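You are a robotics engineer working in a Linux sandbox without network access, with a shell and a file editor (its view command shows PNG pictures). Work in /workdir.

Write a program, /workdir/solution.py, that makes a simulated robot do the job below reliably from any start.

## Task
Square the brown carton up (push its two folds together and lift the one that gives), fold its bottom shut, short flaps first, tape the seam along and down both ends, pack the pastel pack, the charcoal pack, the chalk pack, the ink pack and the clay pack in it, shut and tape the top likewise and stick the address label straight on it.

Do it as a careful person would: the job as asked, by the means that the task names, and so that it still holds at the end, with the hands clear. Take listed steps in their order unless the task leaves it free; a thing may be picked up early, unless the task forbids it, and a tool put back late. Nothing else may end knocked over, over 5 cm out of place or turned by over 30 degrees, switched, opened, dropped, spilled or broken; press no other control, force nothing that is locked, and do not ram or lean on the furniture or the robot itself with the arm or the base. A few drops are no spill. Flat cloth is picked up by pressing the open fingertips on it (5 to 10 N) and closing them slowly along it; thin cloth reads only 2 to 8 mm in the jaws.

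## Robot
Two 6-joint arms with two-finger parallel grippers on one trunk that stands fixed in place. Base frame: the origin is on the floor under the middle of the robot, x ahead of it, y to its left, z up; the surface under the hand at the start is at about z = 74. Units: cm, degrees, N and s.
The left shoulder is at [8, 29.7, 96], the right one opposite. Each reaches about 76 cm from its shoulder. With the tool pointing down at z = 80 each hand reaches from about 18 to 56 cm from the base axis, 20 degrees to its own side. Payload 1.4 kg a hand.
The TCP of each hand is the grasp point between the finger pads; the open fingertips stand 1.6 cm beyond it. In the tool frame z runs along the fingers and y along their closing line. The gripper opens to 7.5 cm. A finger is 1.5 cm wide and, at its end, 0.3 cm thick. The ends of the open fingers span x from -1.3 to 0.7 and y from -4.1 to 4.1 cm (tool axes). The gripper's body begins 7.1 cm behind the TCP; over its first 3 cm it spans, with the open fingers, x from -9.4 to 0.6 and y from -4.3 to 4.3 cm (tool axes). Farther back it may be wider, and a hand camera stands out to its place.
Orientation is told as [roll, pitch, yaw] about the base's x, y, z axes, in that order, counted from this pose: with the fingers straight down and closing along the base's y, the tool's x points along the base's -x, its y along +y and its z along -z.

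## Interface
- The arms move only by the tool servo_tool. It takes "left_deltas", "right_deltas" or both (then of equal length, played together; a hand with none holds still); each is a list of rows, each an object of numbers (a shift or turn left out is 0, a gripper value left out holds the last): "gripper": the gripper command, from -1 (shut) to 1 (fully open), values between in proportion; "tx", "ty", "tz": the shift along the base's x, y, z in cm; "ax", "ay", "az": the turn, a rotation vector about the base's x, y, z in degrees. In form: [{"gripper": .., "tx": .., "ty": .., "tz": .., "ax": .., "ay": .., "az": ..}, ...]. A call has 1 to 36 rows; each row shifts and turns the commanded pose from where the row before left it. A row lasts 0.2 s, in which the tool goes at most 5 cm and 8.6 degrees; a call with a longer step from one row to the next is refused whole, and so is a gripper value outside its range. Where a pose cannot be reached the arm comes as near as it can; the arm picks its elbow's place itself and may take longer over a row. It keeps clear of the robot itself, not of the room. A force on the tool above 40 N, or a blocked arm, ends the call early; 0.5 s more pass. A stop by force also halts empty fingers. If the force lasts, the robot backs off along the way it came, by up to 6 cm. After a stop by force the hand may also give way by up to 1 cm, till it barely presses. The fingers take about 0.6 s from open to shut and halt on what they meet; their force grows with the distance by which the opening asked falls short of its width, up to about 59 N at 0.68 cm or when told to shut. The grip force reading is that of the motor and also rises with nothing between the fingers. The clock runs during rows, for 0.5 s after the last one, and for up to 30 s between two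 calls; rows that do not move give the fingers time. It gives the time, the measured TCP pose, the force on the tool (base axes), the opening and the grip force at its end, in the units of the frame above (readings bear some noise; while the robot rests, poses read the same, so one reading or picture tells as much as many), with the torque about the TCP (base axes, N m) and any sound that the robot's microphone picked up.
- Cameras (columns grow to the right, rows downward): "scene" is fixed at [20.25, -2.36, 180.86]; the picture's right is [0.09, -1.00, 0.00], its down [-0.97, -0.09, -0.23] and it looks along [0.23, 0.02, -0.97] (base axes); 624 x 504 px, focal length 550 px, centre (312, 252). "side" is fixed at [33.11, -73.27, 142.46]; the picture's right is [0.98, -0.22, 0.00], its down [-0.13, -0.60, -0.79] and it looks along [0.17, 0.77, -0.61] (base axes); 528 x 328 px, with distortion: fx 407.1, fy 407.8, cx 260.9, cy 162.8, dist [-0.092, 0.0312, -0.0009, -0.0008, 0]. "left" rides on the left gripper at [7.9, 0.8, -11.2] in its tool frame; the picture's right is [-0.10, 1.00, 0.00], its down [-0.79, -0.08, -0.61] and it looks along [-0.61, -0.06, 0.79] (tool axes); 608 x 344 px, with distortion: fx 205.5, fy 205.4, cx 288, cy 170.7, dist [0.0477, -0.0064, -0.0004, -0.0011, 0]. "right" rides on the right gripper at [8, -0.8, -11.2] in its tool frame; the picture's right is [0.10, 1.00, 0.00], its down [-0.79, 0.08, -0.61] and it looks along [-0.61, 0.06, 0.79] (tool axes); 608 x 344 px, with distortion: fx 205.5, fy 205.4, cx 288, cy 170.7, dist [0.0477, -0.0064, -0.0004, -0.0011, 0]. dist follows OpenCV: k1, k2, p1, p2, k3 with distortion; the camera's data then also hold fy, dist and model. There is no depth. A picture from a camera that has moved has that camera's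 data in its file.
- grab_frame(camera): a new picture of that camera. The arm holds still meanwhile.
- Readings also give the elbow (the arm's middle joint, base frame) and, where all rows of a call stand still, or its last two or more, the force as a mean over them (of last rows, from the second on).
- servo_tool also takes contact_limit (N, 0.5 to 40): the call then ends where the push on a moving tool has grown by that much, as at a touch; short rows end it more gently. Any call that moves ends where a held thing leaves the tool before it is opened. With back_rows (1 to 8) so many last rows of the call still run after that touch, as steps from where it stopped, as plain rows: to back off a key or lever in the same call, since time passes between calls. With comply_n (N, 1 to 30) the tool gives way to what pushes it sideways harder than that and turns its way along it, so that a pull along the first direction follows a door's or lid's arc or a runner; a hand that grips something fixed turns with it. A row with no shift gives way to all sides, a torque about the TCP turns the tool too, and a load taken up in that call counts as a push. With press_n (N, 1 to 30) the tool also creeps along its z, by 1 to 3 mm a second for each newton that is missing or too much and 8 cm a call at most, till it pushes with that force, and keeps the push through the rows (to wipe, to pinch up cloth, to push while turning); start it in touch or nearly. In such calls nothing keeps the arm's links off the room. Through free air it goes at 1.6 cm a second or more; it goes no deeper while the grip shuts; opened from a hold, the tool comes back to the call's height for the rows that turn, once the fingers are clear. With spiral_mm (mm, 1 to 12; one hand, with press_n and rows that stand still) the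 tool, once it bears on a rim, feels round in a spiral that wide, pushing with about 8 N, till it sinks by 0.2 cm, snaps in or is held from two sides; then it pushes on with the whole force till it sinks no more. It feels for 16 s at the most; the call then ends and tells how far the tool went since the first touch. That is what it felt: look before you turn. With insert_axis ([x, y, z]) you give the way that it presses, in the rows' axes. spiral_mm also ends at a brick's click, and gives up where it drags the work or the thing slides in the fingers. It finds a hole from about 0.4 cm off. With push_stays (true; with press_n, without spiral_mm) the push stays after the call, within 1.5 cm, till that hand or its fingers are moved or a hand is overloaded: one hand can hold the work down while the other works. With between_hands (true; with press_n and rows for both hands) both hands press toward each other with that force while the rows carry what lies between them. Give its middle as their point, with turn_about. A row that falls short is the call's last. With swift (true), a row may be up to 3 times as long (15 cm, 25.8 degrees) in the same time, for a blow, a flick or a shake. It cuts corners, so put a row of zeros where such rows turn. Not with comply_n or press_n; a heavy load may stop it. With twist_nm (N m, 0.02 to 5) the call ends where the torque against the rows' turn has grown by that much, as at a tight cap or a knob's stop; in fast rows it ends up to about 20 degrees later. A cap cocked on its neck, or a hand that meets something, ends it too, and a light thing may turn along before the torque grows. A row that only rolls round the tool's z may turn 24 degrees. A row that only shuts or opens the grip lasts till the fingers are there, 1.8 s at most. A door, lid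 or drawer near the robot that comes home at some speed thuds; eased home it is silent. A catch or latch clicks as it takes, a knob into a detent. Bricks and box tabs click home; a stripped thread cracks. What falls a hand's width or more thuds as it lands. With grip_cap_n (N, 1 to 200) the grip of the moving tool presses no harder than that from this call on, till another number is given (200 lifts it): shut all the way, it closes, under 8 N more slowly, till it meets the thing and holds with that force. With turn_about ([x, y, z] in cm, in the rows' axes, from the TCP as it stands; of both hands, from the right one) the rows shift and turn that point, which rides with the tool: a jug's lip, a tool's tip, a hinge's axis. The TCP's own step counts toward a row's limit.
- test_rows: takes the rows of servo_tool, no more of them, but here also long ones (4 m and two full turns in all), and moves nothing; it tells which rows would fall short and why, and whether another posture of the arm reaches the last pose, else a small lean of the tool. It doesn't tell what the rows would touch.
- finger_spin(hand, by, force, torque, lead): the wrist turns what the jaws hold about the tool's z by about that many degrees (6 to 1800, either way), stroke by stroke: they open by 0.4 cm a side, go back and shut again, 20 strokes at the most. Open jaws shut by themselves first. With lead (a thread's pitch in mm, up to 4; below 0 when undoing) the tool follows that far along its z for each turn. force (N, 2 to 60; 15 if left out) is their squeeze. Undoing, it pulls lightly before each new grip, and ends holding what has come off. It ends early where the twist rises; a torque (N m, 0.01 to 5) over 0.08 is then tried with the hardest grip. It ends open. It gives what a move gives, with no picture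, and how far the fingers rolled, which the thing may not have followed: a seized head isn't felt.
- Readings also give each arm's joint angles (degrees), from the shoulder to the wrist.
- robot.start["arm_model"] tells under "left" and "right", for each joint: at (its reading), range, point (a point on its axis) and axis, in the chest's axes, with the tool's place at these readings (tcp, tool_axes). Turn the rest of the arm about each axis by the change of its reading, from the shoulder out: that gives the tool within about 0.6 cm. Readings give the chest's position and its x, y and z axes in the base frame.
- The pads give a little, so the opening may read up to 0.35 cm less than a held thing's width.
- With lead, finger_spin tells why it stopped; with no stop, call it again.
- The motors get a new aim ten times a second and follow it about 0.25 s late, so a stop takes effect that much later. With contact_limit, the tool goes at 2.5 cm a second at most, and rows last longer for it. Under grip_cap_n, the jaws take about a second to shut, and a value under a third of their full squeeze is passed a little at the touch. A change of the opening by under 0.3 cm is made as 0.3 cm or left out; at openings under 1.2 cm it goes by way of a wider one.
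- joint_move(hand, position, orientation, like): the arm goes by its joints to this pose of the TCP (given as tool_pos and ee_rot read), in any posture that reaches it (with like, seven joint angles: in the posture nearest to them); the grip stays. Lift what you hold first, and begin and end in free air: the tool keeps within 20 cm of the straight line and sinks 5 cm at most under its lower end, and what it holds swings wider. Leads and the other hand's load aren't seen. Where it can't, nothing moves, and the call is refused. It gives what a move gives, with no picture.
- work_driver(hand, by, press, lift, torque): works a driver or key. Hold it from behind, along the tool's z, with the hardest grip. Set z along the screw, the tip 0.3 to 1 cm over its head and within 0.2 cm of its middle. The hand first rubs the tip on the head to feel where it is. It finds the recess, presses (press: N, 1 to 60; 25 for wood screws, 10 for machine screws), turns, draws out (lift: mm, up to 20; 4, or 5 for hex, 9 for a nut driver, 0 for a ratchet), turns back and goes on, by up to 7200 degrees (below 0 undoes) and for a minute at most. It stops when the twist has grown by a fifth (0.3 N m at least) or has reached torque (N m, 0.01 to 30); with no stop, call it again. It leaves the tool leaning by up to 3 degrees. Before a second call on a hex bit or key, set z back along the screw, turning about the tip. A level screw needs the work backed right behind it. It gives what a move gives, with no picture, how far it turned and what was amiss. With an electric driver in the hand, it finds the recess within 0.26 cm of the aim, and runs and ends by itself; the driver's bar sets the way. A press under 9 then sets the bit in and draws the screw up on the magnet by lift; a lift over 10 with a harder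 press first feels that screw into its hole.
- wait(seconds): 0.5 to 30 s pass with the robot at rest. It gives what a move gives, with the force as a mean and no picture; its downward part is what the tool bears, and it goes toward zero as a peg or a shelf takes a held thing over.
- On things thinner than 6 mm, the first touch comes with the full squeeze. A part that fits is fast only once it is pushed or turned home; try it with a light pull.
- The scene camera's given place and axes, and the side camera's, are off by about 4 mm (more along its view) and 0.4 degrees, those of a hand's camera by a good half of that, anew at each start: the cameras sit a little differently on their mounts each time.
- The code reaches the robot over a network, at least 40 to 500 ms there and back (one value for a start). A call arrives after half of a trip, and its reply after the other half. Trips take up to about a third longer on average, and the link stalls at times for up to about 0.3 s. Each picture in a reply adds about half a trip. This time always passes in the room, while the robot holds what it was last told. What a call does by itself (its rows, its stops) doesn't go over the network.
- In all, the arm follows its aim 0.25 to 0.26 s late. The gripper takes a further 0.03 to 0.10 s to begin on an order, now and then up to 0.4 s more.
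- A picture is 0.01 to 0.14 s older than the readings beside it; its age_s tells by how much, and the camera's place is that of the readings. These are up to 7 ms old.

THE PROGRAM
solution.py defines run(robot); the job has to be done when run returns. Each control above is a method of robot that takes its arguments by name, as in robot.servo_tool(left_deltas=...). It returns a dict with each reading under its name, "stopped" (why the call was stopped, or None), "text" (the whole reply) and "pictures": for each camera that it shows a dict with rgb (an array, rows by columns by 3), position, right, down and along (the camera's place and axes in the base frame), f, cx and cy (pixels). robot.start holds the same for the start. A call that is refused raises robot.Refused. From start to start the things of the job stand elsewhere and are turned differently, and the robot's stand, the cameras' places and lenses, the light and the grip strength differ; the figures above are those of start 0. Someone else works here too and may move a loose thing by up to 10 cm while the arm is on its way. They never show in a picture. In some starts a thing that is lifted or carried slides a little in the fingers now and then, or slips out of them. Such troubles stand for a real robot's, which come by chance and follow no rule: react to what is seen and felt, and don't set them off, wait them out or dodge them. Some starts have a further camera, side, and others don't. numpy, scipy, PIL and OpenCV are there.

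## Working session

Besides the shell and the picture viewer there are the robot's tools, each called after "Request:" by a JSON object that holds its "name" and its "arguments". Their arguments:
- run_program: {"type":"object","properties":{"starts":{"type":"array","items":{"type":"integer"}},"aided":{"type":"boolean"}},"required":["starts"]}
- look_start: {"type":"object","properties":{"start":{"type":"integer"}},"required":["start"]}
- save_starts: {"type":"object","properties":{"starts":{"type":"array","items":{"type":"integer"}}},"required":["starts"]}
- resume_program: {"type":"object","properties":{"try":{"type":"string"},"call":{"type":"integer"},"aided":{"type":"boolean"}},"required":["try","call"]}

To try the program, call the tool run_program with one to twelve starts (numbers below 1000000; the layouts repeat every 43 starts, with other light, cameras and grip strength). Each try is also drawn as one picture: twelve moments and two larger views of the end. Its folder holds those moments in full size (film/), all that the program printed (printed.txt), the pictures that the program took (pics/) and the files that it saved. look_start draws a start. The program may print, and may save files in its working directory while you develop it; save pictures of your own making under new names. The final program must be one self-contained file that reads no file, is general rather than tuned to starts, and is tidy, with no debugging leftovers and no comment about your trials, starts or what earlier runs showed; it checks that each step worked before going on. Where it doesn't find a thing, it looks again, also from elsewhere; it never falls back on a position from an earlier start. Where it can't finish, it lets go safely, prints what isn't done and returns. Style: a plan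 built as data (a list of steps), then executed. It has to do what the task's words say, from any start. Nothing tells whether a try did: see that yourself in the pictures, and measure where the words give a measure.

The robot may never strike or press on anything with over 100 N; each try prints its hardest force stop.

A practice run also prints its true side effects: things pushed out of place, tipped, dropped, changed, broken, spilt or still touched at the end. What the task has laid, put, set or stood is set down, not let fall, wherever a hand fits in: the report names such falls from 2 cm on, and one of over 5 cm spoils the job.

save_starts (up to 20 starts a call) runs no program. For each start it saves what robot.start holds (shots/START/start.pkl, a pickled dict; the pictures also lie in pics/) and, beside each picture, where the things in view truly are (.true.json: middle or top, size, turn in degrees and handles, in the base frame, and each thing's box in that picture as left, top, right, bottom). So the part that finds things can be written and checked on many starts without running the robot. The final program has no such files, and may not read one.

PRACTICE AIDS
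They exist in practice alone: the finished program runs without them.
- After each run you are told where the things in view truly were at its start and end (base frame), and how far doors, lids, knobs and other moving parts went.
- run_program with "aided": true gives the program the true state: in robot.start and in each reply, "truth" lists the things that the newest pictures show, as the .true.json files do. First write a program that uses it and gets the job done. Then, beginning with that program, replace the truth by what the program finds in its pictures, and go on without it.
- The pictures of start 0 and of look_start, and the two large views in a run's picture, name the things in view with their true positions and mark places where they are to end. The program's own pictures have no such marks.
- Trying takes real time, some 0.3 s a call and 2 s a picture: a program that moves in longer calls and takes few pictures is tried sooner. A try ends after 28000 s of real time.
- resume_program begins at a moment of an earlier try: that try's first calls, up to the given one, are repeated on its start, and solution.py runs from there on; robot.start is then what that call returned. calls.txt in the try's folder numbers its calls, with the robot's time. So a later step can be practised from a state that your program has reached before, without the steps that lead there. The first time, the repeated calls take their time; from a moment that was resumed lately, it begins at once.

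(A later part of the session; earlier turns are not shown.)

```bash
cd /workdir; cat parts/p4_job.py parts/p3_things.py
```

```text
# ---------------------------------------------------------------- looking round

TIP = vec(0, 0, 1.6)
PARKED = {"left": (vec(11, 11, 99), turn(Z, -80) @ DOWN), "right": (vec(11, -47, 99), turn(Z, -80) @ DOWN)}
ASIDE = (vec(30, 28, 97), turn(Z, -40) @ DOWN)
# Joint angles, the same for both arms: high ones to search from, and unlike ones that show how far the joints are off.
LOOKOUTS = np.array([(0, 0, 82, 86, 90, 0), (25, 12, 72, 84, 90, -5), (15, -18, 100, 84, 90, 35)])
POSTURES = np.array([(-7, 41, 75, 75, 38, 0), (8, 17, 103, 34, 62, 67), (43, 24, 84, 55, 72, 89), (55, 25, 92, 68, 117, 41),
                     (20, 7, 117, 46, 91, 37), (34, -4, 134, 25, 113, -20), (29, 12, 112, 65, 95, -75), (21, 31, 77, 61, 91, -35)])
LASTING_ERRORS, PASSING_ERRORS = vec(1.5, 1.5, 1.5, 4, 2.5, 3, 2, 1.2, 0.8), vec(0.25, 0.25, 0.25, 0.6, 0.6, 0.5, 0.1, 0.1, 0.1)


def leaning(towards, lean, roll=0):
    """Tool axes with the fingers leant from straight down towards a heading; unrolled, the camera is underneath."""
    return turn(Z, towards) @ turn(Y, -lean) @ DOWN @ turn(Z, roll)


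def margin(hand, *poses):
    return inverse(hand, *stacked(poses))[1].min()


def footprint(place, size, z=TABLE + 1):
    """Points that cover a thing's outline at a height."""
    return on(place, [(x * size[0], y * size[1], 0) for x in np.linspace(-0.5, 0.5, 5) for y in (-0.5, 0, 0.5)], z)


class Job(Rig):
    """The robot with what it knows of the things."""

    def __init__(self, robot):
        super().__init__(robot)
        self.front, self.work, self.pack_taken_at, self.loosened, self.places = None, None, None, False, {}
        self.crease, self.flaps, self.anchors, self.grasp, self.skew = BOTTOM_UP, dict.fromkeys(FLAPS, 0), set(), None, 0
        self.solids["wall"] = block((50, 47, 110), (90, 5, 60))
        self.solids["things"] = block((60, 0, TABLE), (45, 70, 8))

    def picture(self, camera):
        return self.call("grab_frame", camera=camera)["pictures"][camera]

    def view(self, camera="scene"):
        picture = self.picture(camera)
        return View(picture, self, compose(self.pose(camera), undo(self.read_pose(camera))) if camera in SIDE else UNMOVED)

    def views(self, name):
        """Looks at a thing: first as the arms are, then with them out of the way, then from elsewhere."""
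        yield self.view()
        self.park(*[hand for hand in SIDE if not self.held[hand]])
        yield self.view()
        if "side" in self.robot.start["pictures"]:
            yield self.view("side")
        hand = "right" if name in ("gun", "label") else "left"
        for q in LOOKOUTS:
            if not self.held[hand] and self.clearance(hand, q) > 2:
                self.travel(hand, forward(hand, q)[:2], hold=2)
                yield self.view(hand)

    def park(self, *hands):
        for hand in hands:
            if norm(self.aim[hand][0] - PARKED[hand][0]) > 3:
                self.travel(hand, PARKED[hand])

    def room(self, hand, poses, width=0, ignore=()):
        """The least joint margin and the least gap of an arm at these poses."""
        q, margins = inverse(hand, *stacked(poses))
        return margins.min(), self.clearance(hand, q, width, ignore, other=False).min() if margins.min() > 0 else 0

    def gap(self, points, *ignore):
        return min(block_distance(solid, points).min() for name, solid in self.solids.items() if not name.startswith(("table", *ignore)))

    def note(self, name, place):
        """Keeps a thing's place, and its bulk as something to keep clear of."""
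        self.places[name] = place
        if name in PACKS:
            self.solids[name] = standing(place, PACKS[name][1])
        elif name == "flat":
            self.solids["carton"] = standing(place, (37.5, 25, 1.2))
        elif name == "tube":
            self.solids["carton"] = standing(place, (23.5, 25, 15.8))
        elif name == "carton":
            self.solids["carton"] = standing(place, (22.8, 15.8, self.crease + LID - TABLE + FLAP * cos(min(self.flaps.values()))))
        elif name == "label":
            self.solids["feeder"] = standing((*on(place, (2.6, 0, 0))[:2], place[2]), (12, 12, LABEL_Z - TABLE))
        elif name == "gun":
            self.solids["gun handle"] = standing((*on(place, (1, 0, 0))[:2], place[2]), (14, 2.4, 4.5))
            for yaw in (0, 60, 120):
                self.solids[f"gun roll {yaw}"] = standing((*on(place, ROLL)[:2], yaw), (9.8, 5.6, 5.6))
            self.solids["gun nose"] = standing((*on(place, (21, -2, 0))[:2], place[2]), (7.5, 5.5, 5.8))

    def forget(self, name):
        self.solids = {key: solid for key, solid in self.solids.items() if not key.startswith(name)}

    def on_table(self, spot):
        return self.front < spot[0] < self.front + 55 and -25 < spot[1] < 55 and all(
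            block_distance(self.solids[name], at_height(spot, TABLE + 2)) > -1 for name in ("wall", "board", "carton") if name in self.solids)

    def seek(self, view, name):
        """Looks for a thing in one picture, and notes it. Tells whether it was seen."""
        if name in PACKS:
            view.blank(*[(centre, rotation, half + 0.8) for key, (centre, rotation, half) in self.solids.items() if key.startswith(("feeder", "gun"))])
            place = find_pack(view, name, self.on_table)
        elif name == "tube":
            place = find_brown(view, tube_shape, self.places[name], 0.5)
            place = place if place is not None and abs(place[3] - 90) < 25 else None
        elif name == "carton":
            place = find_brown(view, lambda values: carton_shape(values, self.crease, self.flaps), self.places[name])
        elif name == "label":
            place = find_label(view)
        else:
            place = {"flat": find_flat, "gun": find_gun}[name](view, self.places.get(name))
        dbg(self, "seek", name, place)
        if place is not None:
            self.note(name, place)
        return place is not None

    def find(self, name):
        if not any(self.seek(view, name) for view in self.views(name)):
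            raise Failed(f"the {name} is nowhere to be seen")
        return self.places[name]

    def seek_near(self, name):
        """Looks at a pack with the left hand's camera, else from elsewhere. Tells how far it is from where it was."""
        known, here = self.places[name], self.aim["left"]
        place = find_pack(self.view("left"), name, lambda spot: around(known, 18)(spot) and self.on_table(spot))
        dbg(self, "seek near", name, place)
        if place is None:
            self.park("left")
            place = self.find(name)
            self.travel("left", here, hold=1)
        self.note(name, place)
        return norm((place - known)[:2])

    def moved(self, name, by=1.5):
        """Looks again as the arms are, and tells whether a thing is no longer where it was."""
        known = self.places[name]
        return self.seek(self.view(), name) and max(norm(self.places[name][:2] - known[:2]), abs(self.places[name][2] - known[2]) / 5) > by


class Sighting:
    """A hand camera's picture, which tells how far the outlines of things on the mat lie from where they should."""

    def __init__(self, hand, pose, view):
        self.hand, self.view, self.q = hand, view, inverse(hand, *pose)[0]
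        self.mount = compose(undo(pose), (view.origin, view.axes))
        mat, hidden = (view.colours == COLOURS.index("mat")).astype(np.uint8), view.colours == HIDDEN
        mat = cv2.morphologyEx(cv2.morphologyEx(mat, cv2.MORPH_OPEN, np.ones((3, 3))), cv2.MORPH_CLOSE, np.ones((3, 3)))
        hidden[[0, -1]] = hidden[:, [0, -1]] = True
        mat = mat[tuple(distance_transform_edt(hidden, return_indices=True)[1])] > 0
        self.inside = cv2.GaussianBlur(np.where(mat, distance_transform_edt(mat) - 0.5, 0.5 - distance_transform_edt(~mat)), (0, 0), 1)
        self.free = distance_transform_edt(~hidden)

    def sample(self, image, points, errors):
        """A picture's values at points, for an arm with these errors."""
        self.view.origin, self.view.axes = compose(truly(self.hand, self.q, errors), self.mount)
        return map_coordinates(image, self.view.project(points).T[::-1], order=1, mode="nearest")

    def misses(self, solids, errors):
        """How far inside the mat the solids' outlines lie, in pixels, and how that grows with each error."""
        parts = [corners(solid) for solid in solids]
        points = np.vstack([np.linspace(part[i], part[i ^ bit], int(norm(part[i] - part[i ^ bit]) / 1.2) + 2)[1:-1]
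                            for part in parts for i in range(8) for bit in (1, 2, 4) if i & bit])
        points = points[(self.sample(self.free, points, errors) > 3) & (self.view.depth(points) > 3)]
        points = points[self.sample(cv2.distanceTransform(self.view.outline(parts), cv2.DIST_L2, 3), points, errors) < 1.1]
        slopes = [self.sample(self.inside, points, errors + step) - self.sample(self.inside, points, errors - step) for step in np.eye(9) / 10]
        return self.sample(self.inside, points, errors), 5 * np.array(slopes).T


def fit_errors(sightings, flat, packs):
    """How far an arm's joints and place are off, and the share of the outlines that then fits.

    Each posture has errors of its own besides, from play and sag.
    """
    spread = np.r_[LASTING_ERRORS, np.tile(PASSING_ERRORS, len(sightings))]
    values, pick = np.zeros(len(spread)), np.eye(len(spread)).reshape(-1, 9, len(spread))
    for scale in np.geomspace(40, 1, 24):
        normal, pull, fitting = np.diag(spread ** -2), -values / spread ** 2, []
        for each, mix in zip(sightings, pick[0] + pick[1:]):
            misses, slopes = each.misses(flat + packs * int(scale < 6), mix @ values)
            weighted = (slopes @ mix).T / (1 + (misses / scale) ** 2) ** 2 / (2 * min(scale, 10)) ** 2
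            normal, pull = normal + weighted @ slopes @ mix, pull - weighted @ misses
            fitting += list(abs(misses) < 2)
        values += np.linalg.solve(normal, pull)
    return values[:9], sum(fitting) / max(len(fitting), 200)


def calibrate(job, hand):
    """Looks at the things in several postures, and so learns where a hand truly is."""
    sightings = []
    for q in POSTURES:
        job.travel(hand, forward(hand, q)[:2], width=0, hold=2)
        picture = job.picture(hand)
        sightings.append(Sighting(hand, job.read_pose(hand), View(picture, job)))
    job.park(hand)
    errors, fitting = fit_errors(sightings, flat_panels(job.places["flat"]), [job.solids[name] for name in PACKS])
    dbg(job, "errors", errors, 100 * fitting)
    if job.moved("flat", 0.8) or fitting < 0.35:
        raise Failed(f"the {hand} hand's pictures do not agree with the scene camera's")
    job.errors[hand] = errors
    job.aim[hand] = job.corrected(hand, job.asked[hand])


def choose_work_place(job):
    """The spot where the carton can turn freely, in good reach and with room for the gun's nose at its right end."""
    def cost(spot):
        outline = np.vstack([footprint((*spot, yaw), (22.8, 15.8)) for yaw in (90, 120, TAPING_YAW)])
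        nose = on((*spot, TAPING_YAW), [(s, 0, 5) for s in (-14, -17)], TABLE)
        return (norm((spot - (40.5, 0)) * (1, 0.7)) + 4 * max(0, job.front + 9.5 - spot[0])
                + 4 * max(0, 2 - job.gap(outline, "carton", "body", "gun", *PACKS)) + 4 * max(0, 3 - job.gap(nose, "carton", "gun", *PACKS)))

    return min((vec(x, y) for x in np.arange(39, 44, 0.5) for y in np.arange(-2, 2.6, 0.5)), key=cost)


def survey(job):
    """Finds the room and all the things."""
    job.park(*SIDE)
    view = job.view()
    job.front, solids = find_room(view)
    job.solids.update(solids)
    for name in [name for name in ("flat", "label", "gun", *PACKS) if not job.seek(view, name)]:
        job.find(name)
    job.forget("things")
    job.work = choose_work_place(job)
    dbg(job, "work", job.work, job.front)

# ---------------------------------------------------------------- the things; a place is (x, y, yaw)

PACKS = {"pastel": ("orange", vec(8.5, 5.6, 2.4)), "charcoal": ("dark", vec(10, 4, 2.2)),
         "chalk": ("green", vec(8.2, 5.2, 2.8)), "ink": ("blue", vec(6.2, 4.2, 4)), "clay": ("red", vec(7, 4.5, 2.4))}
LABEL, LABEL_Z = vec(11.4, 7.6, 0), 81.5
GUN_Z, ROLL, ROLLER, GUN_WEIGHT_AT = 76.9, vec(13, 2.6, 0), vec(23.5, -3.5, 0), vec(11, 1, 0)
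HANDLE = block((0.3, 0, 0), (6.3, 1.15, 1.5))
HALF_LONG, HALF_SHORT, FLAP = 11.2, 7.7, 7.5
FLAPS = ("left", "right", "near", "far")
BOTTOM_UP, UPRIGHT, LID = 91.3, 83.9, 0.55  # the heights of the upper short flaps' creases, and of the shut lid over them


def on(place, local, z=0):
    """Points given in a place's own axes, their heights counted from z."""
    return vec(place[0], place[1], z) + np.asarray(local) @ turn(Z, place[2]).T


def standing(place, size, floor=TABLE):
    return block((place[0], place[1], floor + size[2] / 2), vec(*size) / 2, turn(Z, place[2]))


def disc(centre, radius, low, high):
    return np.array([centre + vec(radius * cos(a), radius * sin(a), z) for a in range(0, 360, 20) for z in (low, high)])


def flat_panels(place):
    panels = ((7.5, 22, 25.3, 0.2), (-11, 15, 24.5, 0.4), (11, 15, 24.5, 0.8), (-7.5, 22, 25.3, 1.1))
    return [block(on(place, (s, 0, up), TABLE), (long / 2, wide / 2, 0.18), turn(Z, place[2])) for s, long, wide, up in panels]


def flat_shape(place):
    return [corners(panel) for panel in flat_panels(place)]


def gun_handle(place):
    return [on(place, corners(HANDLE), GUN_Z), on(place, disc(ROLL, 3.6, 2.7, 2.8), GUN_Z)]


def gun_roll(place):
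    return [on(place, disc(ROLL, 5.3, -2.4, 2.4), GUN_Z)]


def label_shape(place, z=LABEL_Z):
    return [corners(standing(place, LABEL, z))]


def middle(points):
    return points[:, :2].mean(0)


def find_flat(view, near=None):
    """The place of the flat carton; its yaw runs along its length, to the left."""
    weights = view.weights(brown=1, mat=-1)
    spots = [near[:2]] if near is not None else [middle(p) for p in view.patches(TABLE, 60, "brown") if middle(p)[0] < 70]
    starts = [(x + dx, y + dy, yaw) for x, y in spots[:3] for dx in (-4, 0, 4) for dy in (-4, 0, 4) for yaw in range(50, 131, 10)]
    if starts:
        place = view.fit([(flat_shape, weights)], starts, (2, 2, 5))
        rim = on(place, [(21.5 * side, 4 * i, 1) for side in (-1, 1) for i in range(-2, 3)]
                 + [(5 * i, 15.5 * side, 1) for side in (-1, 1) for i in range(-3, 4)], TABLE)
        if view.share(flat_shape(place), "brown")[0] > 0.85 and np.mean(view.colour_at(rim) == "brown") < 0.2:
            return place
    return None


def axes(place):
    """The ways along the carton to its left end, and across it away from the robot."""
    return turn(Z, place[2]) @ X, turn(Z, place[2]) @ -Y


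def tube_shape(place):
    """The walls of the squared carton that lies on a long side; a fourth value is the angle at its corners."""
    along, across = axes(place)
    foot = [at_height(place, TABLE) + side * HALF_LONG * along for side in (-1, 1)]
    ring = foot + [point + 2 * HALF_SHORT * (sin(place[3]) * Z + cos(place[3]) * along) for point in foot[::-1]]
    return [np.array([point + end * across for point in (ring[i - 1], ring[i]) for end in (-12.4, 12.4)]) for i in range(4)]


def carton_shape(place, crease, flaps):
    """The standing carton with its flaps folded by these angles; a fourth value is the angle at its corners."""
    a, b = turn(Z, place[2] + (90 - place[3]) / 2) @ X * HALF_LONG, turn(Z, place[2] + (90 + place[3]) / 2) @ X * HALF_SHORT
    parts, floor = [], []
    for out, edge, angle in zip((a, -a, b, -b), (b, b, a, a), (flaps[name] for name in FLAPS)):
        rim = at_height(place, crease + 0.2) + out + np.array([edge, -edge])
        inward = -unit(out - edge * (out @ edge) / (edge @ edge))
        floor.append(rim - (crease + 0.2 - TABLE) * Z)
        parts += [np.vstack([rim, floor[-1]]), np.vstack([rim, rim + FLAP * (cos(angle) * Z + sin(angle) * inward)])]
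    return parts + [np.vstack(floor)] * (crease == UPRIGHT)


def find_brown(view, shape, near, slack=4):
    """The place and corner angle with which a shape of the carton fits the picture."""
    weights = view.weights(brown=1, orange=0.5, mat=-1)
    expected, scale = np.r_[near[:3], 90], vec(1, 1, 4, slack)
    far = [middle(patch) for patch in view.patches(TABLE + 10, 80, "brown", "orange") if norm(middle(patch) - near[:2]) < 25]
    for starts in ([expected + (x, y, yaw, 0) for x in (-2, 0, 2) for y in (-2, 0, 2) for yaw in (-10, 0, 10)],
                   [(x, y, near[2] + yaw, 90) for x, y in far[:2] for yaw in range(-90, 90, 15)]):
        if starts:
            place = view.fit([(shape, weights)], starts, (1, 1, 4, 4), lambda values: 4 * np.abs((values - expected) / scale).sum())
            bare, count = view.share(shape(place), "mat")
            brown = view.share(shape(place), "brown", "orange")[0]
            if bare < 0.06 and brown > 0.55 and count > 0.15 * view.outline(shape(place)).sum():
                return place
    return None


def find_pack(view, name, likely, floor=TABLE):
    """The place of a pack that lies flat at a height, at a spot that is likely."""
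    colour, size = PACKS[name]

    def shape(place, grown=0):
        return [corners(standing(place, size + (grown, grown, 0), floor))]

    def band(place):
        return [on(place, size * [(x, y, 1) for x in (0.14, 0.42) for y in (-0.46, 0.46)], floor)]

    body = view.weights(-1, **{"grey": 0.3, "white": 0.3, "brown": -0.7, colour: 1})
    layers = [(shape, 1.3 * body), (lambda place: shape(place, 1.6), -0.3 * body), (band, view.weights(white=0.7, **{colour: -0.7}))]
    best, best_mark = None, 0.55
    for x, y in [spot for spot in view.spots(floor + size[2], 4, colour) if likely(spot)][:8]:
        starts = [(x + d * cos(yaw), y + d * sin(yaw), yaw) for yaw in range(0, 360, 20) for d in (0, 1.5, 3)]
        place = view.fit(layers, starts, (1, 1, 8))
        (own, count), (wide, wide_count) = (view.share(shape(place, grown), colour, "white", "grey") for grown in (0, 2.4))
        spill = (wide * wide_count - own * count) / max(wide_count - count, 1)
        mark = min(own, 3 * view.share(shape(place), colour)[0], 0.2 + view.share(band(place), "white", "grey")[0],
                   1.3 * count / max(view.outline(shape(place)).sum(), 1)) - 0.6 * max(spill - 0.25, 0)
        if mark > best_mark and all(likely(on(place, (side * size[0] / 2, 0, 0))[:2]) for side in (-1, 1)):
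            best, best_mark = place, mark
    return best


def find_gun(view, near=None):
    """The place of the tape gun's handle; its yaw points to the nose."""
    layers = [(gun_handle, view.weights(-1, red=1)), (gun_roll, view.weights(-1, red=0.5, orange=1, yellow=0.5, brown=0.4))]
    spots = [middle(patch) for patch in view.patches(GUN_Z + 2, 8, "red")]
    starts = [(*(spot - turn(Z, yaw)[:2] @ part), yaw) for spot in spots for part in (0 * ROLL, ROLL) for yaw in range(-180, 180, 15)]
    starts = starts if near is None else [near] + [start for start in starts if norm(near[:2] - start[:2]) < 14]
    if starts:
        place = view.fit(layers, starts, (1, 1, 5))
        (red, count), (roll, _) = view.share(gun_handle(place)[:1], "red"), view.share(gun_roll(place), "red", "orange", "brown")
        if red > 0.7 and roll > 0.7 and count > 0.4 * view.outline(gun_handle(place)[:1]).sum() > 0:
            return place
    return None


def find_label(view, z=LABEL_Z, near=None):
    """The place of the address label; its yaw runs along its length."""
    weights = view.weights(-1, white=1, grey=-0.2, dark=-0.5)
    best, best_mark = None, 0.45
    for patch in view.patches(z, 25, "white"):
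        x, y = middle(patch)
        if np.ptp(patch, axis=0).max() > 20 or (norm(near[:2] - (x, y)) > 14 if near is not None else not (45 < x < 95 and -45 < y < 5)):
            continue
        place = view.fit([(lambda p: label_shape(p, z), weights)], [(x, y, yaw) for yaw in range(-90, 90, 10)], (1, 1, 5))
        rim = on(place, [(x, y, 0) for x in range(-2, 7) for y in (-4.8, 4.8)], z)
        mark = view.share(label_shape(place, z), "white", "grey")[0] - np.mean(view.colour_at(rim) == "white")
        if mark > best_mark:
            best, best_mark = vec(place[0], place[1], wrap(place[2], 180)), mark
    return best


def find_room(view):
    """The table's front edge, and solids for the wall, its window sill, the board and the cloth."""
    patches = view.patches(TABLE, 40, "mat")
    if not patches:
        raise Failed("the table is not in view")
    mat = np.vstack([patch for patch in patches if abs(middle(patch)[1] - 5) < 50 and 15 < middle(patch)[0] < 95])
    front, left = np.percentile(mat[:, 0], 0.3), np.percentile(mat[:, 1], 99.8)
    lines = np.arange(0, 31, 3)
    ends = np.array([np.max(mat[abs(mat[:, 1] - y) < 1, 0], initial=55) for y in lines])
    slope = np.median([(ends[j] - ends[i]) / (lines[j] - lines[i]) for j in range(len(lines)) for i in range(j)])
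    board = (np.median(ends - slope * lines), 0, -np.degrees(np.arctan(np.clip(slope, -0.3, 0.3))))
    right = max([y for y in range(-20, 0) if view.colour_at(on(board, (3.5, y, 0), TABLE)) == "mat"], default=-20)
    solids = {"wall": block((50, max(left, 40) + 6, 110), (90, 5, 60)), "sill": block((front - 37.5, max(left, 40), 98), (40, 5, 3)),
              "board": block(on(board, (5, right + 30, 95)), (5, 30, 21), turn(Z, board[2]))}
    cloth = [patch for patch in view.patches(TABLE + 2, 25, "yellow") if middle(patch)[1] < -30]
    low, high = np.percentile(cloth[0], (0.5, 99.5), axis=0) if cloth else (vec(35, -70, 76), vec(65, -42, 76))
    solids["cloth"] = block((low + high) / 2, (high - low) / 2 + (0, 0, 3))
    return front, solids


def around(place, distance):
    return lambda spot: norm(spot - place[:2]) < distance
```

```bash
cd /workdir; cat parts/p2_sight.py; cat dev/dv.py; cat dev/L.sh dev/whole.py
```

```text
# ---------------------------------------------------------------- pictures

# Hues as (log red/green, log blue/green), counted from the blue mat's.
HUES = {
    "mat": [(0, 0), (0.08, -0.03), (-0.06, 0.04)],
    "grey": [(0.24, -0.17), (0.32, -0.25)],
    "brown": [(0.48, -0.48), (0.56, -0.58)],
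    "orange": [(0.7, -0.72), (0.82, -0.95), (0.92, -1.3)],
    "yellow": [(0.42, -0.9), (0.5, -1.3)],
    "red": [(0.72, -0.3), (1.0, -0.34), (1.35, -0.5)],
    "green": [(0.05, -0.42), (-0.15, -0.56), (-0.35, -0.72)],
    "blue": [(0.1, 0.17), (0, 0.3), (-0.12, 0.45)],
}
COLOURS = list(HUES) + ["dark", "white", "hidden"]
HIDDEN = COLOURS.index("hidden")
MAT_TONE = vec(-0.25, 0.16, 4.7)
CORNERS = np.array([(x, y, z) for x in (-1, 1) for y in (-1, 1) for z in (-1, 1)])


def colour_map(rgb):
    """For each pixel, its place in COLOURS."""
    log = np.log(cv2.GaussianBlur(rgb.astype(np.float32), (0, 0), 0.6) + 4)
    tone = np.stack([log[..., 0] - log[..., 1], log[..., 2] - log[..., 1], log.mean(-1)], -1)
    mat = (norm(tone[..., :2] - MAT_TONE[:2]) < 0.2) & (tone[..., 2] > 3.8)
    tone -= np.median(tone[mat], 0) if mat.sum() > 3000 else MAT_TONE
    colours = np.argmin([np.min([np.hypot(tone[..., 0] - a, tone[..., 1] - b) for a, b in hues], 0) for hues in HUES.values()], 0)
    mat = (norm(tone[..., :2]) < 0.1).astype(np.float32)
    light = tone[..., 2] - cv2.blur(mat * tone[..., 2], (51, 51)) / (cv2.blur(mat, (51, 51)) + 0.02)
    grey = colours == COLOURS.index("grey")
    colours[grey & (light < -0.3)] = COLOURS.index("dark")
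    colours[grey & (light > 0.3)] = COLOURS.index("white")
    return colours.astype(np.uint8)


def corners(solid):
    centre, rotation, half = solid
    return centre + (CORNERS * half) @ rotation.T


def hand_parts(pose, width):
    """The fingers and the gripper's body as convex sets of points."""
    finger = np.array([(x, y, z) for z, wide, thick in ((1.8, 1.2, 0.5), (-4.5, 7, 2.4), (-7.1, 9, 2.4))
                       for x in (0.9, -wide) for y in (width / 2 - 0.15, width / 2 + thick)])
    body = corners(block((-4.4, 0, -8.6), (5.2, 5.5, 1.7)))
    return [pose[0] + part @ pose[1].T for part in (finger, finger * (1, -1, 1), body)]


class View:
    """A picture sorted into colours, with the robot's own arms blanked."""

    def __init__(self, picture, rig=None, correction=UNMOVED):
        rotation = Rotation.from_matrix(np.array([picture[name] for name in ("right", "down", "along")]).T).as_matrix()
        self.origin, self.axes = compose(correction, (vec(*picture["position"]), rotation))
        self.focal = vec(picture["f"], picture.get("fy", picture["f"]))
        self.centre = vec(picture["cx"], picture["cy"])
        self.rgb = picture["rgb"]
        if "dist" in picture:
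            matrix = np.array([(self.focal[0], 0, self.centre[0]), (0, self.focal[1], self.centre[1]), (0, 0, 1)])
            self.rgb = cv2.undistort(self.rgb, matrix, vec(*picture["dist"]))
        self.colours = colour_map(self.rgb)
        hidden = (self.rgb.max(-1) == 0).astype(np.uint8) if "dist" in picture else np.zeros_like(self.colours)
        for hand in SIDE if rig else ():
            pose = rig.pose(hand)
            hidden |= self.outline(hand_parts(pose, rig.width(hand)))
            if norm(pose[0] - self.origin) > 15:
                centres, radii = arm_balls(hand, inverse(hand, *pose)[0], hand_balls(0)[-4:])
                for pixel, depth, radius in zip(self.project(centres), self.depth(centres), radii + 1):
                    if depth > radius:
                        cv2.circle(hidden, tuple(pixel.astype(int).tolist()), int(self.focal[0] * radius / depth), 1, -1)
        self.colours[hidden > 0] = HIDDEN

    def depth(self, points):
        return (points - self.origin) @ self.axes[:, 2]

    def project(self, points):
        local = (points - self.origin) @ self.axes
        return self.centre + self.focal * np.clip(local[..., :2] / np.maximum(local[..., 2:], 0.5), -20, 20)

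    def on_level(self, pixels, z):
        """Where the sight lines of pixels meet a height."""
        rays = np.concatenate([(pixels - self.centre) / self.focal, np.ones_like(pixels[..., :1])], -1) @ self.axes.T
        return self.origin + rays * (z - self.origin[2]) / np.minimum(rays[..., 2:], -1e-3)

    def weights(self, other=0.0, **weights):
        return np.array([weights.get(name, 0 if name == "hidden" else other) for name in COLOURS], np.float32)[self.colours]

    def colour_at(self, points):
        pixels = self.project(points).round().astype(int)
        inside = ((pixels >= 0) & (pixels < self.colours.shape[::-1])).all(-1)
        pixels = pixels * inside[..., None]
        return np.array(COLOURS)[np.where(inside, self.colours[pixels[..., 1], pixels[..., 0]], HIDDEN)]

    def outline(self, parts):
        """The pixels that convex sets of points cover."""
        mask = np.zeros_like(self.colours)
        for part in parts:
            if self.depth(part).max() > 1:
                cv2.fillConvexPoly(mask, cv2.convexHull((self.project(part) * 16).round().astype(np.int32)), 1, shift=4)
        return mask

    def blank(self, *solids):
        self.colours[self.outline([corners(solid) for solid in solids]) > 0] = HIDDEN

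    def share(self, parts, *colours):
        """The part of an outline's visible pixels that has one of these colours, and their number."""
        seen = self.colours[(self.outline(parts) > 0) & (self.colours != HIDDEN)]
        return np.isin(seen, [COLOURS.index(name) for name in colours]).sum() / max(len(seen), 1), len(seen)

    def patches(self, z, least, *colours):
        """The points, at a height, of each patch of these colours that covers so many square cm; largest first."""
        mask = np.isin(self.colours, [COLOURS.index(name) for name in colours]).astype(np.uint8)
        mask = cv2.morphologyEx(cv2.morphologyEx(mask, cv2.MORPH_OPEN, np.ones((2, 2))), cv2.MORPH_CLOSE, np.ones((3, 3)))
        count, labels, stats, _ = cv2.connectedComponentsWithStats(mask)
        found = []
        for label in 1 + np.flatnonzero(stats[1:, 4] > 12):
            points = self.on_level(np.argwhere(labels == label)[:, ::-1].astype(float), z)
            area = np.sum(self.depth(points) ** 3) / self.focal.prod() / (self.origin[2] - z)
            if area > least:
                found.append((area, points))
        return [points for _, points in sorted(found, key=lambda item: -item[0])]

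    def spots(self, z, apart, *colours):
        """The thickest spots of these colours, at a height and so far apart."""
        mask = np.isin(self.colours, [COLOURS.index(name) for name in colours]).astype(np.uint8)
        thickness = cv2.distanceTransform(cv2.morphologyEx(mask, cv2.MORPH_CLOSE, np.ones((2, 2))), cv2.DIST_L2, 5)
        rows, columns = np.nonzero((thickness >= cv2.dilate(thickness, np.ones((7, 7)))) & (thickness > 1.5))
        points = self.on_level(np.stack([columns, rows], -1).astype(float), z)
        sizes, found = thickness[rows, columns] * self.depth(points) / self.focal[0], []
        for i in np.argsort(-sizes):
            if 0.45 < sizes[i] < 5 and all(norm(points[i, :2] - other) > apart for other in found):
                found.append(points[i, :2])
        return found

    def fit(self, layers, starts, steps, doubt=lambda values: 0):
        """The values with which a shape best covers its colours.

        Each layer is a function from values to convex parts, with a weight for each pixel.
        """
        def cost(values):
            return doubt(values) - sum(cv2.sumElems(cv2.copyTo(weights, self.outline(shape(values))))[0] for shape, weights in layers)

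        def refine(values, scale):
            simplex = values + scale * np.vstack([np.zeros(len(steps)), np.diag(steps)])
            return minimize(cost, values, method="Nelder-Mead", options=dict(initial_simplex=simplex, xatol=0.1 * scale, fatol=1e9)).x

        best = min((refine(values, 1) for values in sorted((vec(*start) for start in starts), key=cost)[:4]), key=cost)
        return refine(refine(best, 0.5), 0.25)
"""dev layer: loads the parts into one namespace, adds logging, truth and checkpoints"""
import glob, pickle, os, sys, time
for _f in sorted(glob.glob('/workdir/parts/p*.py')): exec(compile(open(_f).read(),_f,'exec'),globals())
np.set_printoptions(precision=2,suppress=True,linewidth=220)
V=vec
class DRig(Job):
    def __init__(s,robot,n=0):
        Job.__init__(s,robot); s.n=n; s.truth={}; s.k=0; s.heed(robot.start); s.log=[]; s.tag=''
    def __getstate__(s): return {k:v for k,v in s.__dict__.items() if k!='robot'}
    def heed(s,r):
        for t in r.get('truth') or []: s.truth[t['name']]=t
        if r.get('pictures'):
            s.last={t['name']:t for t in r.get('truth') or []}; s.aided=bool(s.truth)
            if 'scene' in r['pictures'] and s.last:
                c,yaw,_,_=true_carton(s,s.last)
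                if c is not None and yaw==yaw: s.true_box=V(*c[:2],yaw)
    def call(s,control,**kw):
        s.n+=1; r=Rig.call(s,control,**kw); s.heed(r)
        for l in r.get('text','').split('\n'):
            if any(w in l.lower() for w in ('sound','heard','micro')): print('   SOUND [%d]'%s.n,l[:200])
        if control=='servo_tool' and 'out of reach' in r['text']: print('   !! [%d]'%s.n,[l[:200] for l in r['text'].split('\n') if 'out of reach' in l])
        elif r.get('stopped') and 'contact_limit' not in kw:
            print('   !! [%d]'%s.n,r['stopped'][:110])
            for h in SIDE: s.show(h)
        return r
    def route(s,h,goal,width):
        w=Rig.route(s,h,goal,width); q=np.array([np.interp(np.linspace(0,3,31),range(4),j) for j in w.T]).T; c=s.clearance(h,q,width)
        if c[3:-3].min()<2: print('   route',h,'[%d] clearance'%s.n,c[::3].round(1))
        return w
    def show(s,h,tag=''):
        p,R=s.pose(h); q,m=inverse(h,*s.aim[h])
        print(f"[{s.n}] {tag} {h[0]} t{s.reading['clock']} p{p.round(1)} e{(p-s.aim[h][0]).round(1)} r{turn_between(s.aim[h][1],R).round(0)} m{m:.0f} F{s.force(h)} w{s.width(h)}")
    def pic(s,cam,name=''):
        r=s.call('grab_frame',camera=cam); P=r['pictures'][cam]; s.k+=1; name=f'p{s.k:03d}_{name}_{cam}'
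        cv2.imwrite(name+'.png',P['rgb'][:,:,::-1])
        pickle.dump(dict(P=P,r={k:v for k,v in s.reading.items() if k not in('pictures','arm_model')},truth=r.get('truth'),aim=dict(s.aim),errors=s.errors,places=dict(s.places),n=s.n),open(name+'.pkl','wb'))
        return P
    def picture(s,camera): return s.pic(camera,s.tag)
    def save(s,name,extra=None):
        pickle.dump((s,extra),open(f'ck_{name}.pkl','wb')); print('CHECKPOINT',name,'call',s.n,'t',s.reading['clock'])
    def box(s,tag='',cam='scene'):
        r=s.call('grab_frame',camera=cam); T={t['name']:t for t in r['truth']}
        W={k:V(*T[n]['centre']) for k,n in (('f','brown carton'),('b','brown carton back wall'),('l','brown carton left wall'),('r','brown carton right wall')) if n in T}
        ax=[T[n]['axis'] for n in T if n.endswith('wall')]
        fl=' '.join('%s%s%d'%(k[13],k.split()[3][0],round(t['now'])) for k,t in sorted(T.items()) if k.endswith('flap') and abs(t['now'])>1.5)
        c=(W['f']+W['b'])/2 if 'f' in W and 'b' in W else (W['l']+W['r'])/2 if 'l' in W and 'r' in W else None
        yaw=T['brown carton']['yaw']%180 if 'brown carton' in T else None
        if tag is not None: print(tag,'c',None if c is None else c.round(1),'yaw',yaw,'axis',ax[:1],'shear',s.truth['brown carton left wall']['now'],fl,'F',s.force('left').round(),s.force('right').round())
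        return c,yaw
    def world(s):
        for k,t in s.truth.items():
            if k.endswith('pack') or k in('red tape gun','label feeder'):
                s.solids[k.split()[-2] if 'gun' not in k else 'gun']=block(t['centre'],V(*t['size'])/2,turn(Z,t['yaw']))
def old(robot,path):
    sys.path.insert(0,'/workdir/dev'); o=pickle.load(open('/workdir/runs/'+path,'rb'))
    s=DRig.__new__(DRig); s.robot=type('R',(),{'start':o.r}); Rig.__init__(s,s.robot); s.robot=robot; s.aim=dict(o.cmd); s.n=o.n; s.truth=o.truth; s.k=0; return s
def resume(robot,path):
    s,extra=pickle.load(open('/workdir/runs/'+path,'rb')); s.robot=robot; s.k=0; s.__dict__.setdefault('sounds',''); s.__dict__.setdefault('adrift',set()); s.__dict__.setdefault('loosened',False); s.solids.pop('mount',0); s.solids.pop('mast',0); s.solids.update(BODY); return s,extra
import contextlib, traceback
@contextlib.contextmanager
def logged():
    with open('log.txt','w',buffering=1) as f, contextlib.redirect_stdout(f):
        try: yield
        except Exception: traceback.print_exc(file=f)
def true_place(g,k):
    t=g.truth.get({'label':'address label','gun':'red tape gun','flat':'brown carton'}.get(k,k+' pack'))
    if t is None: return None
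    if k=='gun': return V(*t['handles'][0][:2],t['yaw'])
    if k=='flat': return V(*(V(*t['centre'])+7.5*V(cos(t['yaw']),sin(t['yaw']),0))[:2],t['yaw']+180)
    return V(*t['centre'][:2],t['yaw']+90)
def err(g,k,p=None):
    t=true_place(g,k); p=g.places.get(k) if p is None else p
    return None if t is None or p is None else V(*(p-t)[:2],wrap(p[2]-t[2],180)).round(1)
def true_carton(g,T):
    W={k:V(*T[n]['centre']) for k,n in (('f','brown carton'),('b','brown carton back wall'),('l','brown carton left wall'),('r','brown carton right wall')) if n in T}
    c=(W['f']+W['b'])/2 if 'f' in W and 'b' in W else (W['l']+W['r'])/2 if 'l' in W and 'r' in W else None
    sh=g.truth.get('brown carton left wall',{}).get('now',90); yaw=T['brown carton']['yaw']%180 if 'brown carton' in T else np.nan
    fl=' '.join('%s%s%d'%(k[13],k.split()[3][0],round(t['now'])) for k,t in sorted(T.items()) if k.endswith('flap') and abs(t['now'])>2.5)
    return c,yaw,sh,fl
class Stop(BaseException): pass
def go(g,first=0,until=99,patience=99):
    g.until,g.patience,g.troubles=until,patience,0
    try: print("UNDONE",execute(g,first))
    except Stop: pass
def fmt(a): return '%.1f'%a if isinstance(a,(float,np.floating)) else str(a.round(1)) if isinstance(a,np.ndarray) else str([fmt(x) for x in a]).replace("'",'') if isinstance(a,(list,tuple)) else str(a)
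def dbg(g,*a):
    if not isinstance(g,DRig): return
    if a[0]=='step': g.tag='s%02d'%a[1]; print('=====',a[1],PLAN[a[1]][0]); return
    if a[0]=='done':
        g.save('%02d'%a[1])
        if a[1]>=getattr(g,'until',99): raise Stop()
        return
    if a[0]=='trouble':
        t=traceback.extract_tb(sys.exc_info()[2]); print('TROUBLE [%d]'%g.n,type(sys.exc_info()[1]).__name__,' > '.join('%s:%d'%(f.name,f.lineno) for f in t[1:])); g.troubles=getattr(g,'troubles',0)+1
        if g.troubles>getattr(g,'patience',99): print(sys.exc_info()[1]); raise Stop()
        return
    key=a[-1] if isinstance(a[-1],str) and a[-1] in('truth','roller','pack','label','gun','slide') and len(a)>1 else None; s=' '.join(fmt(x) for x in (a[:-1] if key else a)); x=''
    try:
        if a[0] in('seek','seek near') and a[2] is not None:
            if a[1] in('carton','tube'):
                c,yaw,sh,fl=true_carton(g,g.last)
                if c is not None: x='err %s shear %d %s'%(fmt(V(*(a[2][:2]-c[:2]),wrap(a[2][2]-yaw,180))),sh,fl)
            elif a[1] in('label','gun','flat',*PACKS): x='err %s'%err(g,a[1],a[2])
        if key and g.aided:
            g.call('grab_frame',camera='right' if key in('roller','gun') else 'scene'); T=g.last
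            if key=='truth': c,yaw,sh,fl=true_carton(g,T); x='| c %s yaw %.0f shear %.0f %s'%(fmt(c),yaw,sh,fl)
            if key=='roller' and 'red tape gun' in T:
                p=g.true_box; t,B=axes(p); G=T['red tape gun']; H=V(*G['handles'][0])-V(*p[:2],g.crease+LID); d=V(*G['centre'])-V(*G['handles'][0])
                z=complex(d@t,d[2]); z=z/abs(z)*np.sqrt(max(9.51**2-(d@B)**2,1))*np.exp(1j*np.radians(18.9))*23.76/9.51
                x='| true '+fmt(V(H@t+z.real,H[2]+z.imag,H@B+2.5*d@B,np.degrees(np.angle(-z))-8.47))
            if key=='gun':
                G=T['red tape gun']; P=compose(g.pose('right'),undo(g.grasp)); H=(V(*G['handles'][0])-P[0])@P[1]; C=(V(*G['centre'])-P[0])@P[1]; x='| handle %s centre-handle %s'%(fmt(H),fmt(C-H))
            if key=='slide':
                g.call('grab_frame',camera='left'); t=g.truth[a[1]+' pack']; x='| %s yaw %d tilt %d'%(fmt(V(*t['centre'])),t['yaw']+90,t['tilt'])
            if key in('pack','label'):
                if key=='pack': g.call('grab_frame',camera='left')
                t=g.truth[a[1]+' pack' if key=='pack' else 'address label']; p=g.true_box; A,B=axes(p); d=V(*t['centre'])-V(*p[:2],0)
                x='| s %.1f b %.1f z %s yaw %d tilt %d'%(d@A,d@B,t['foot_top_z'],wrap(t['yaw']+90-p[2],180),t['tilt'])
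        if key=='roller': x+=' F '+fmt(g.force('right'))
    except Exception as e: x='?'+repr(e)
    print('[%d t%d]'%(g.n,g.reading['clock']),s,x)
del run
def run_plan(g,first=0,last=99):
    """dev executor: no retries, a checkpoint after each step"""
    for i,(words,step,*args) in list(enumerate(PLAN))[first:last+1]:
        g.tag='s%02d'%i; print('=====',i,words); step(g,*args); g.save('%02d'%i)
def auto(robot,run,ck):
    return resume(robot,'%s_%s/ck_%02d.pkl'%(run,os.path.basename(os.getcwd()).split('_')[1],ck))[0]
L () 
{ 
    awk -v a=$2 -v b=$3 '{if(match($0,/\[[0-9]+/)){n=substr($0,RSTART+1,RLENGTH-1)+0}} n>=a&&n<=b' runs/136_start$1/log.txt | cut -c1-${W:-170}
}
import sys; sys.path.insert(0,'/workdir/dev')
from dv import *
def run(robot):
    with logged():
        g=DRig(robot); go(g,0,patience=4)
```

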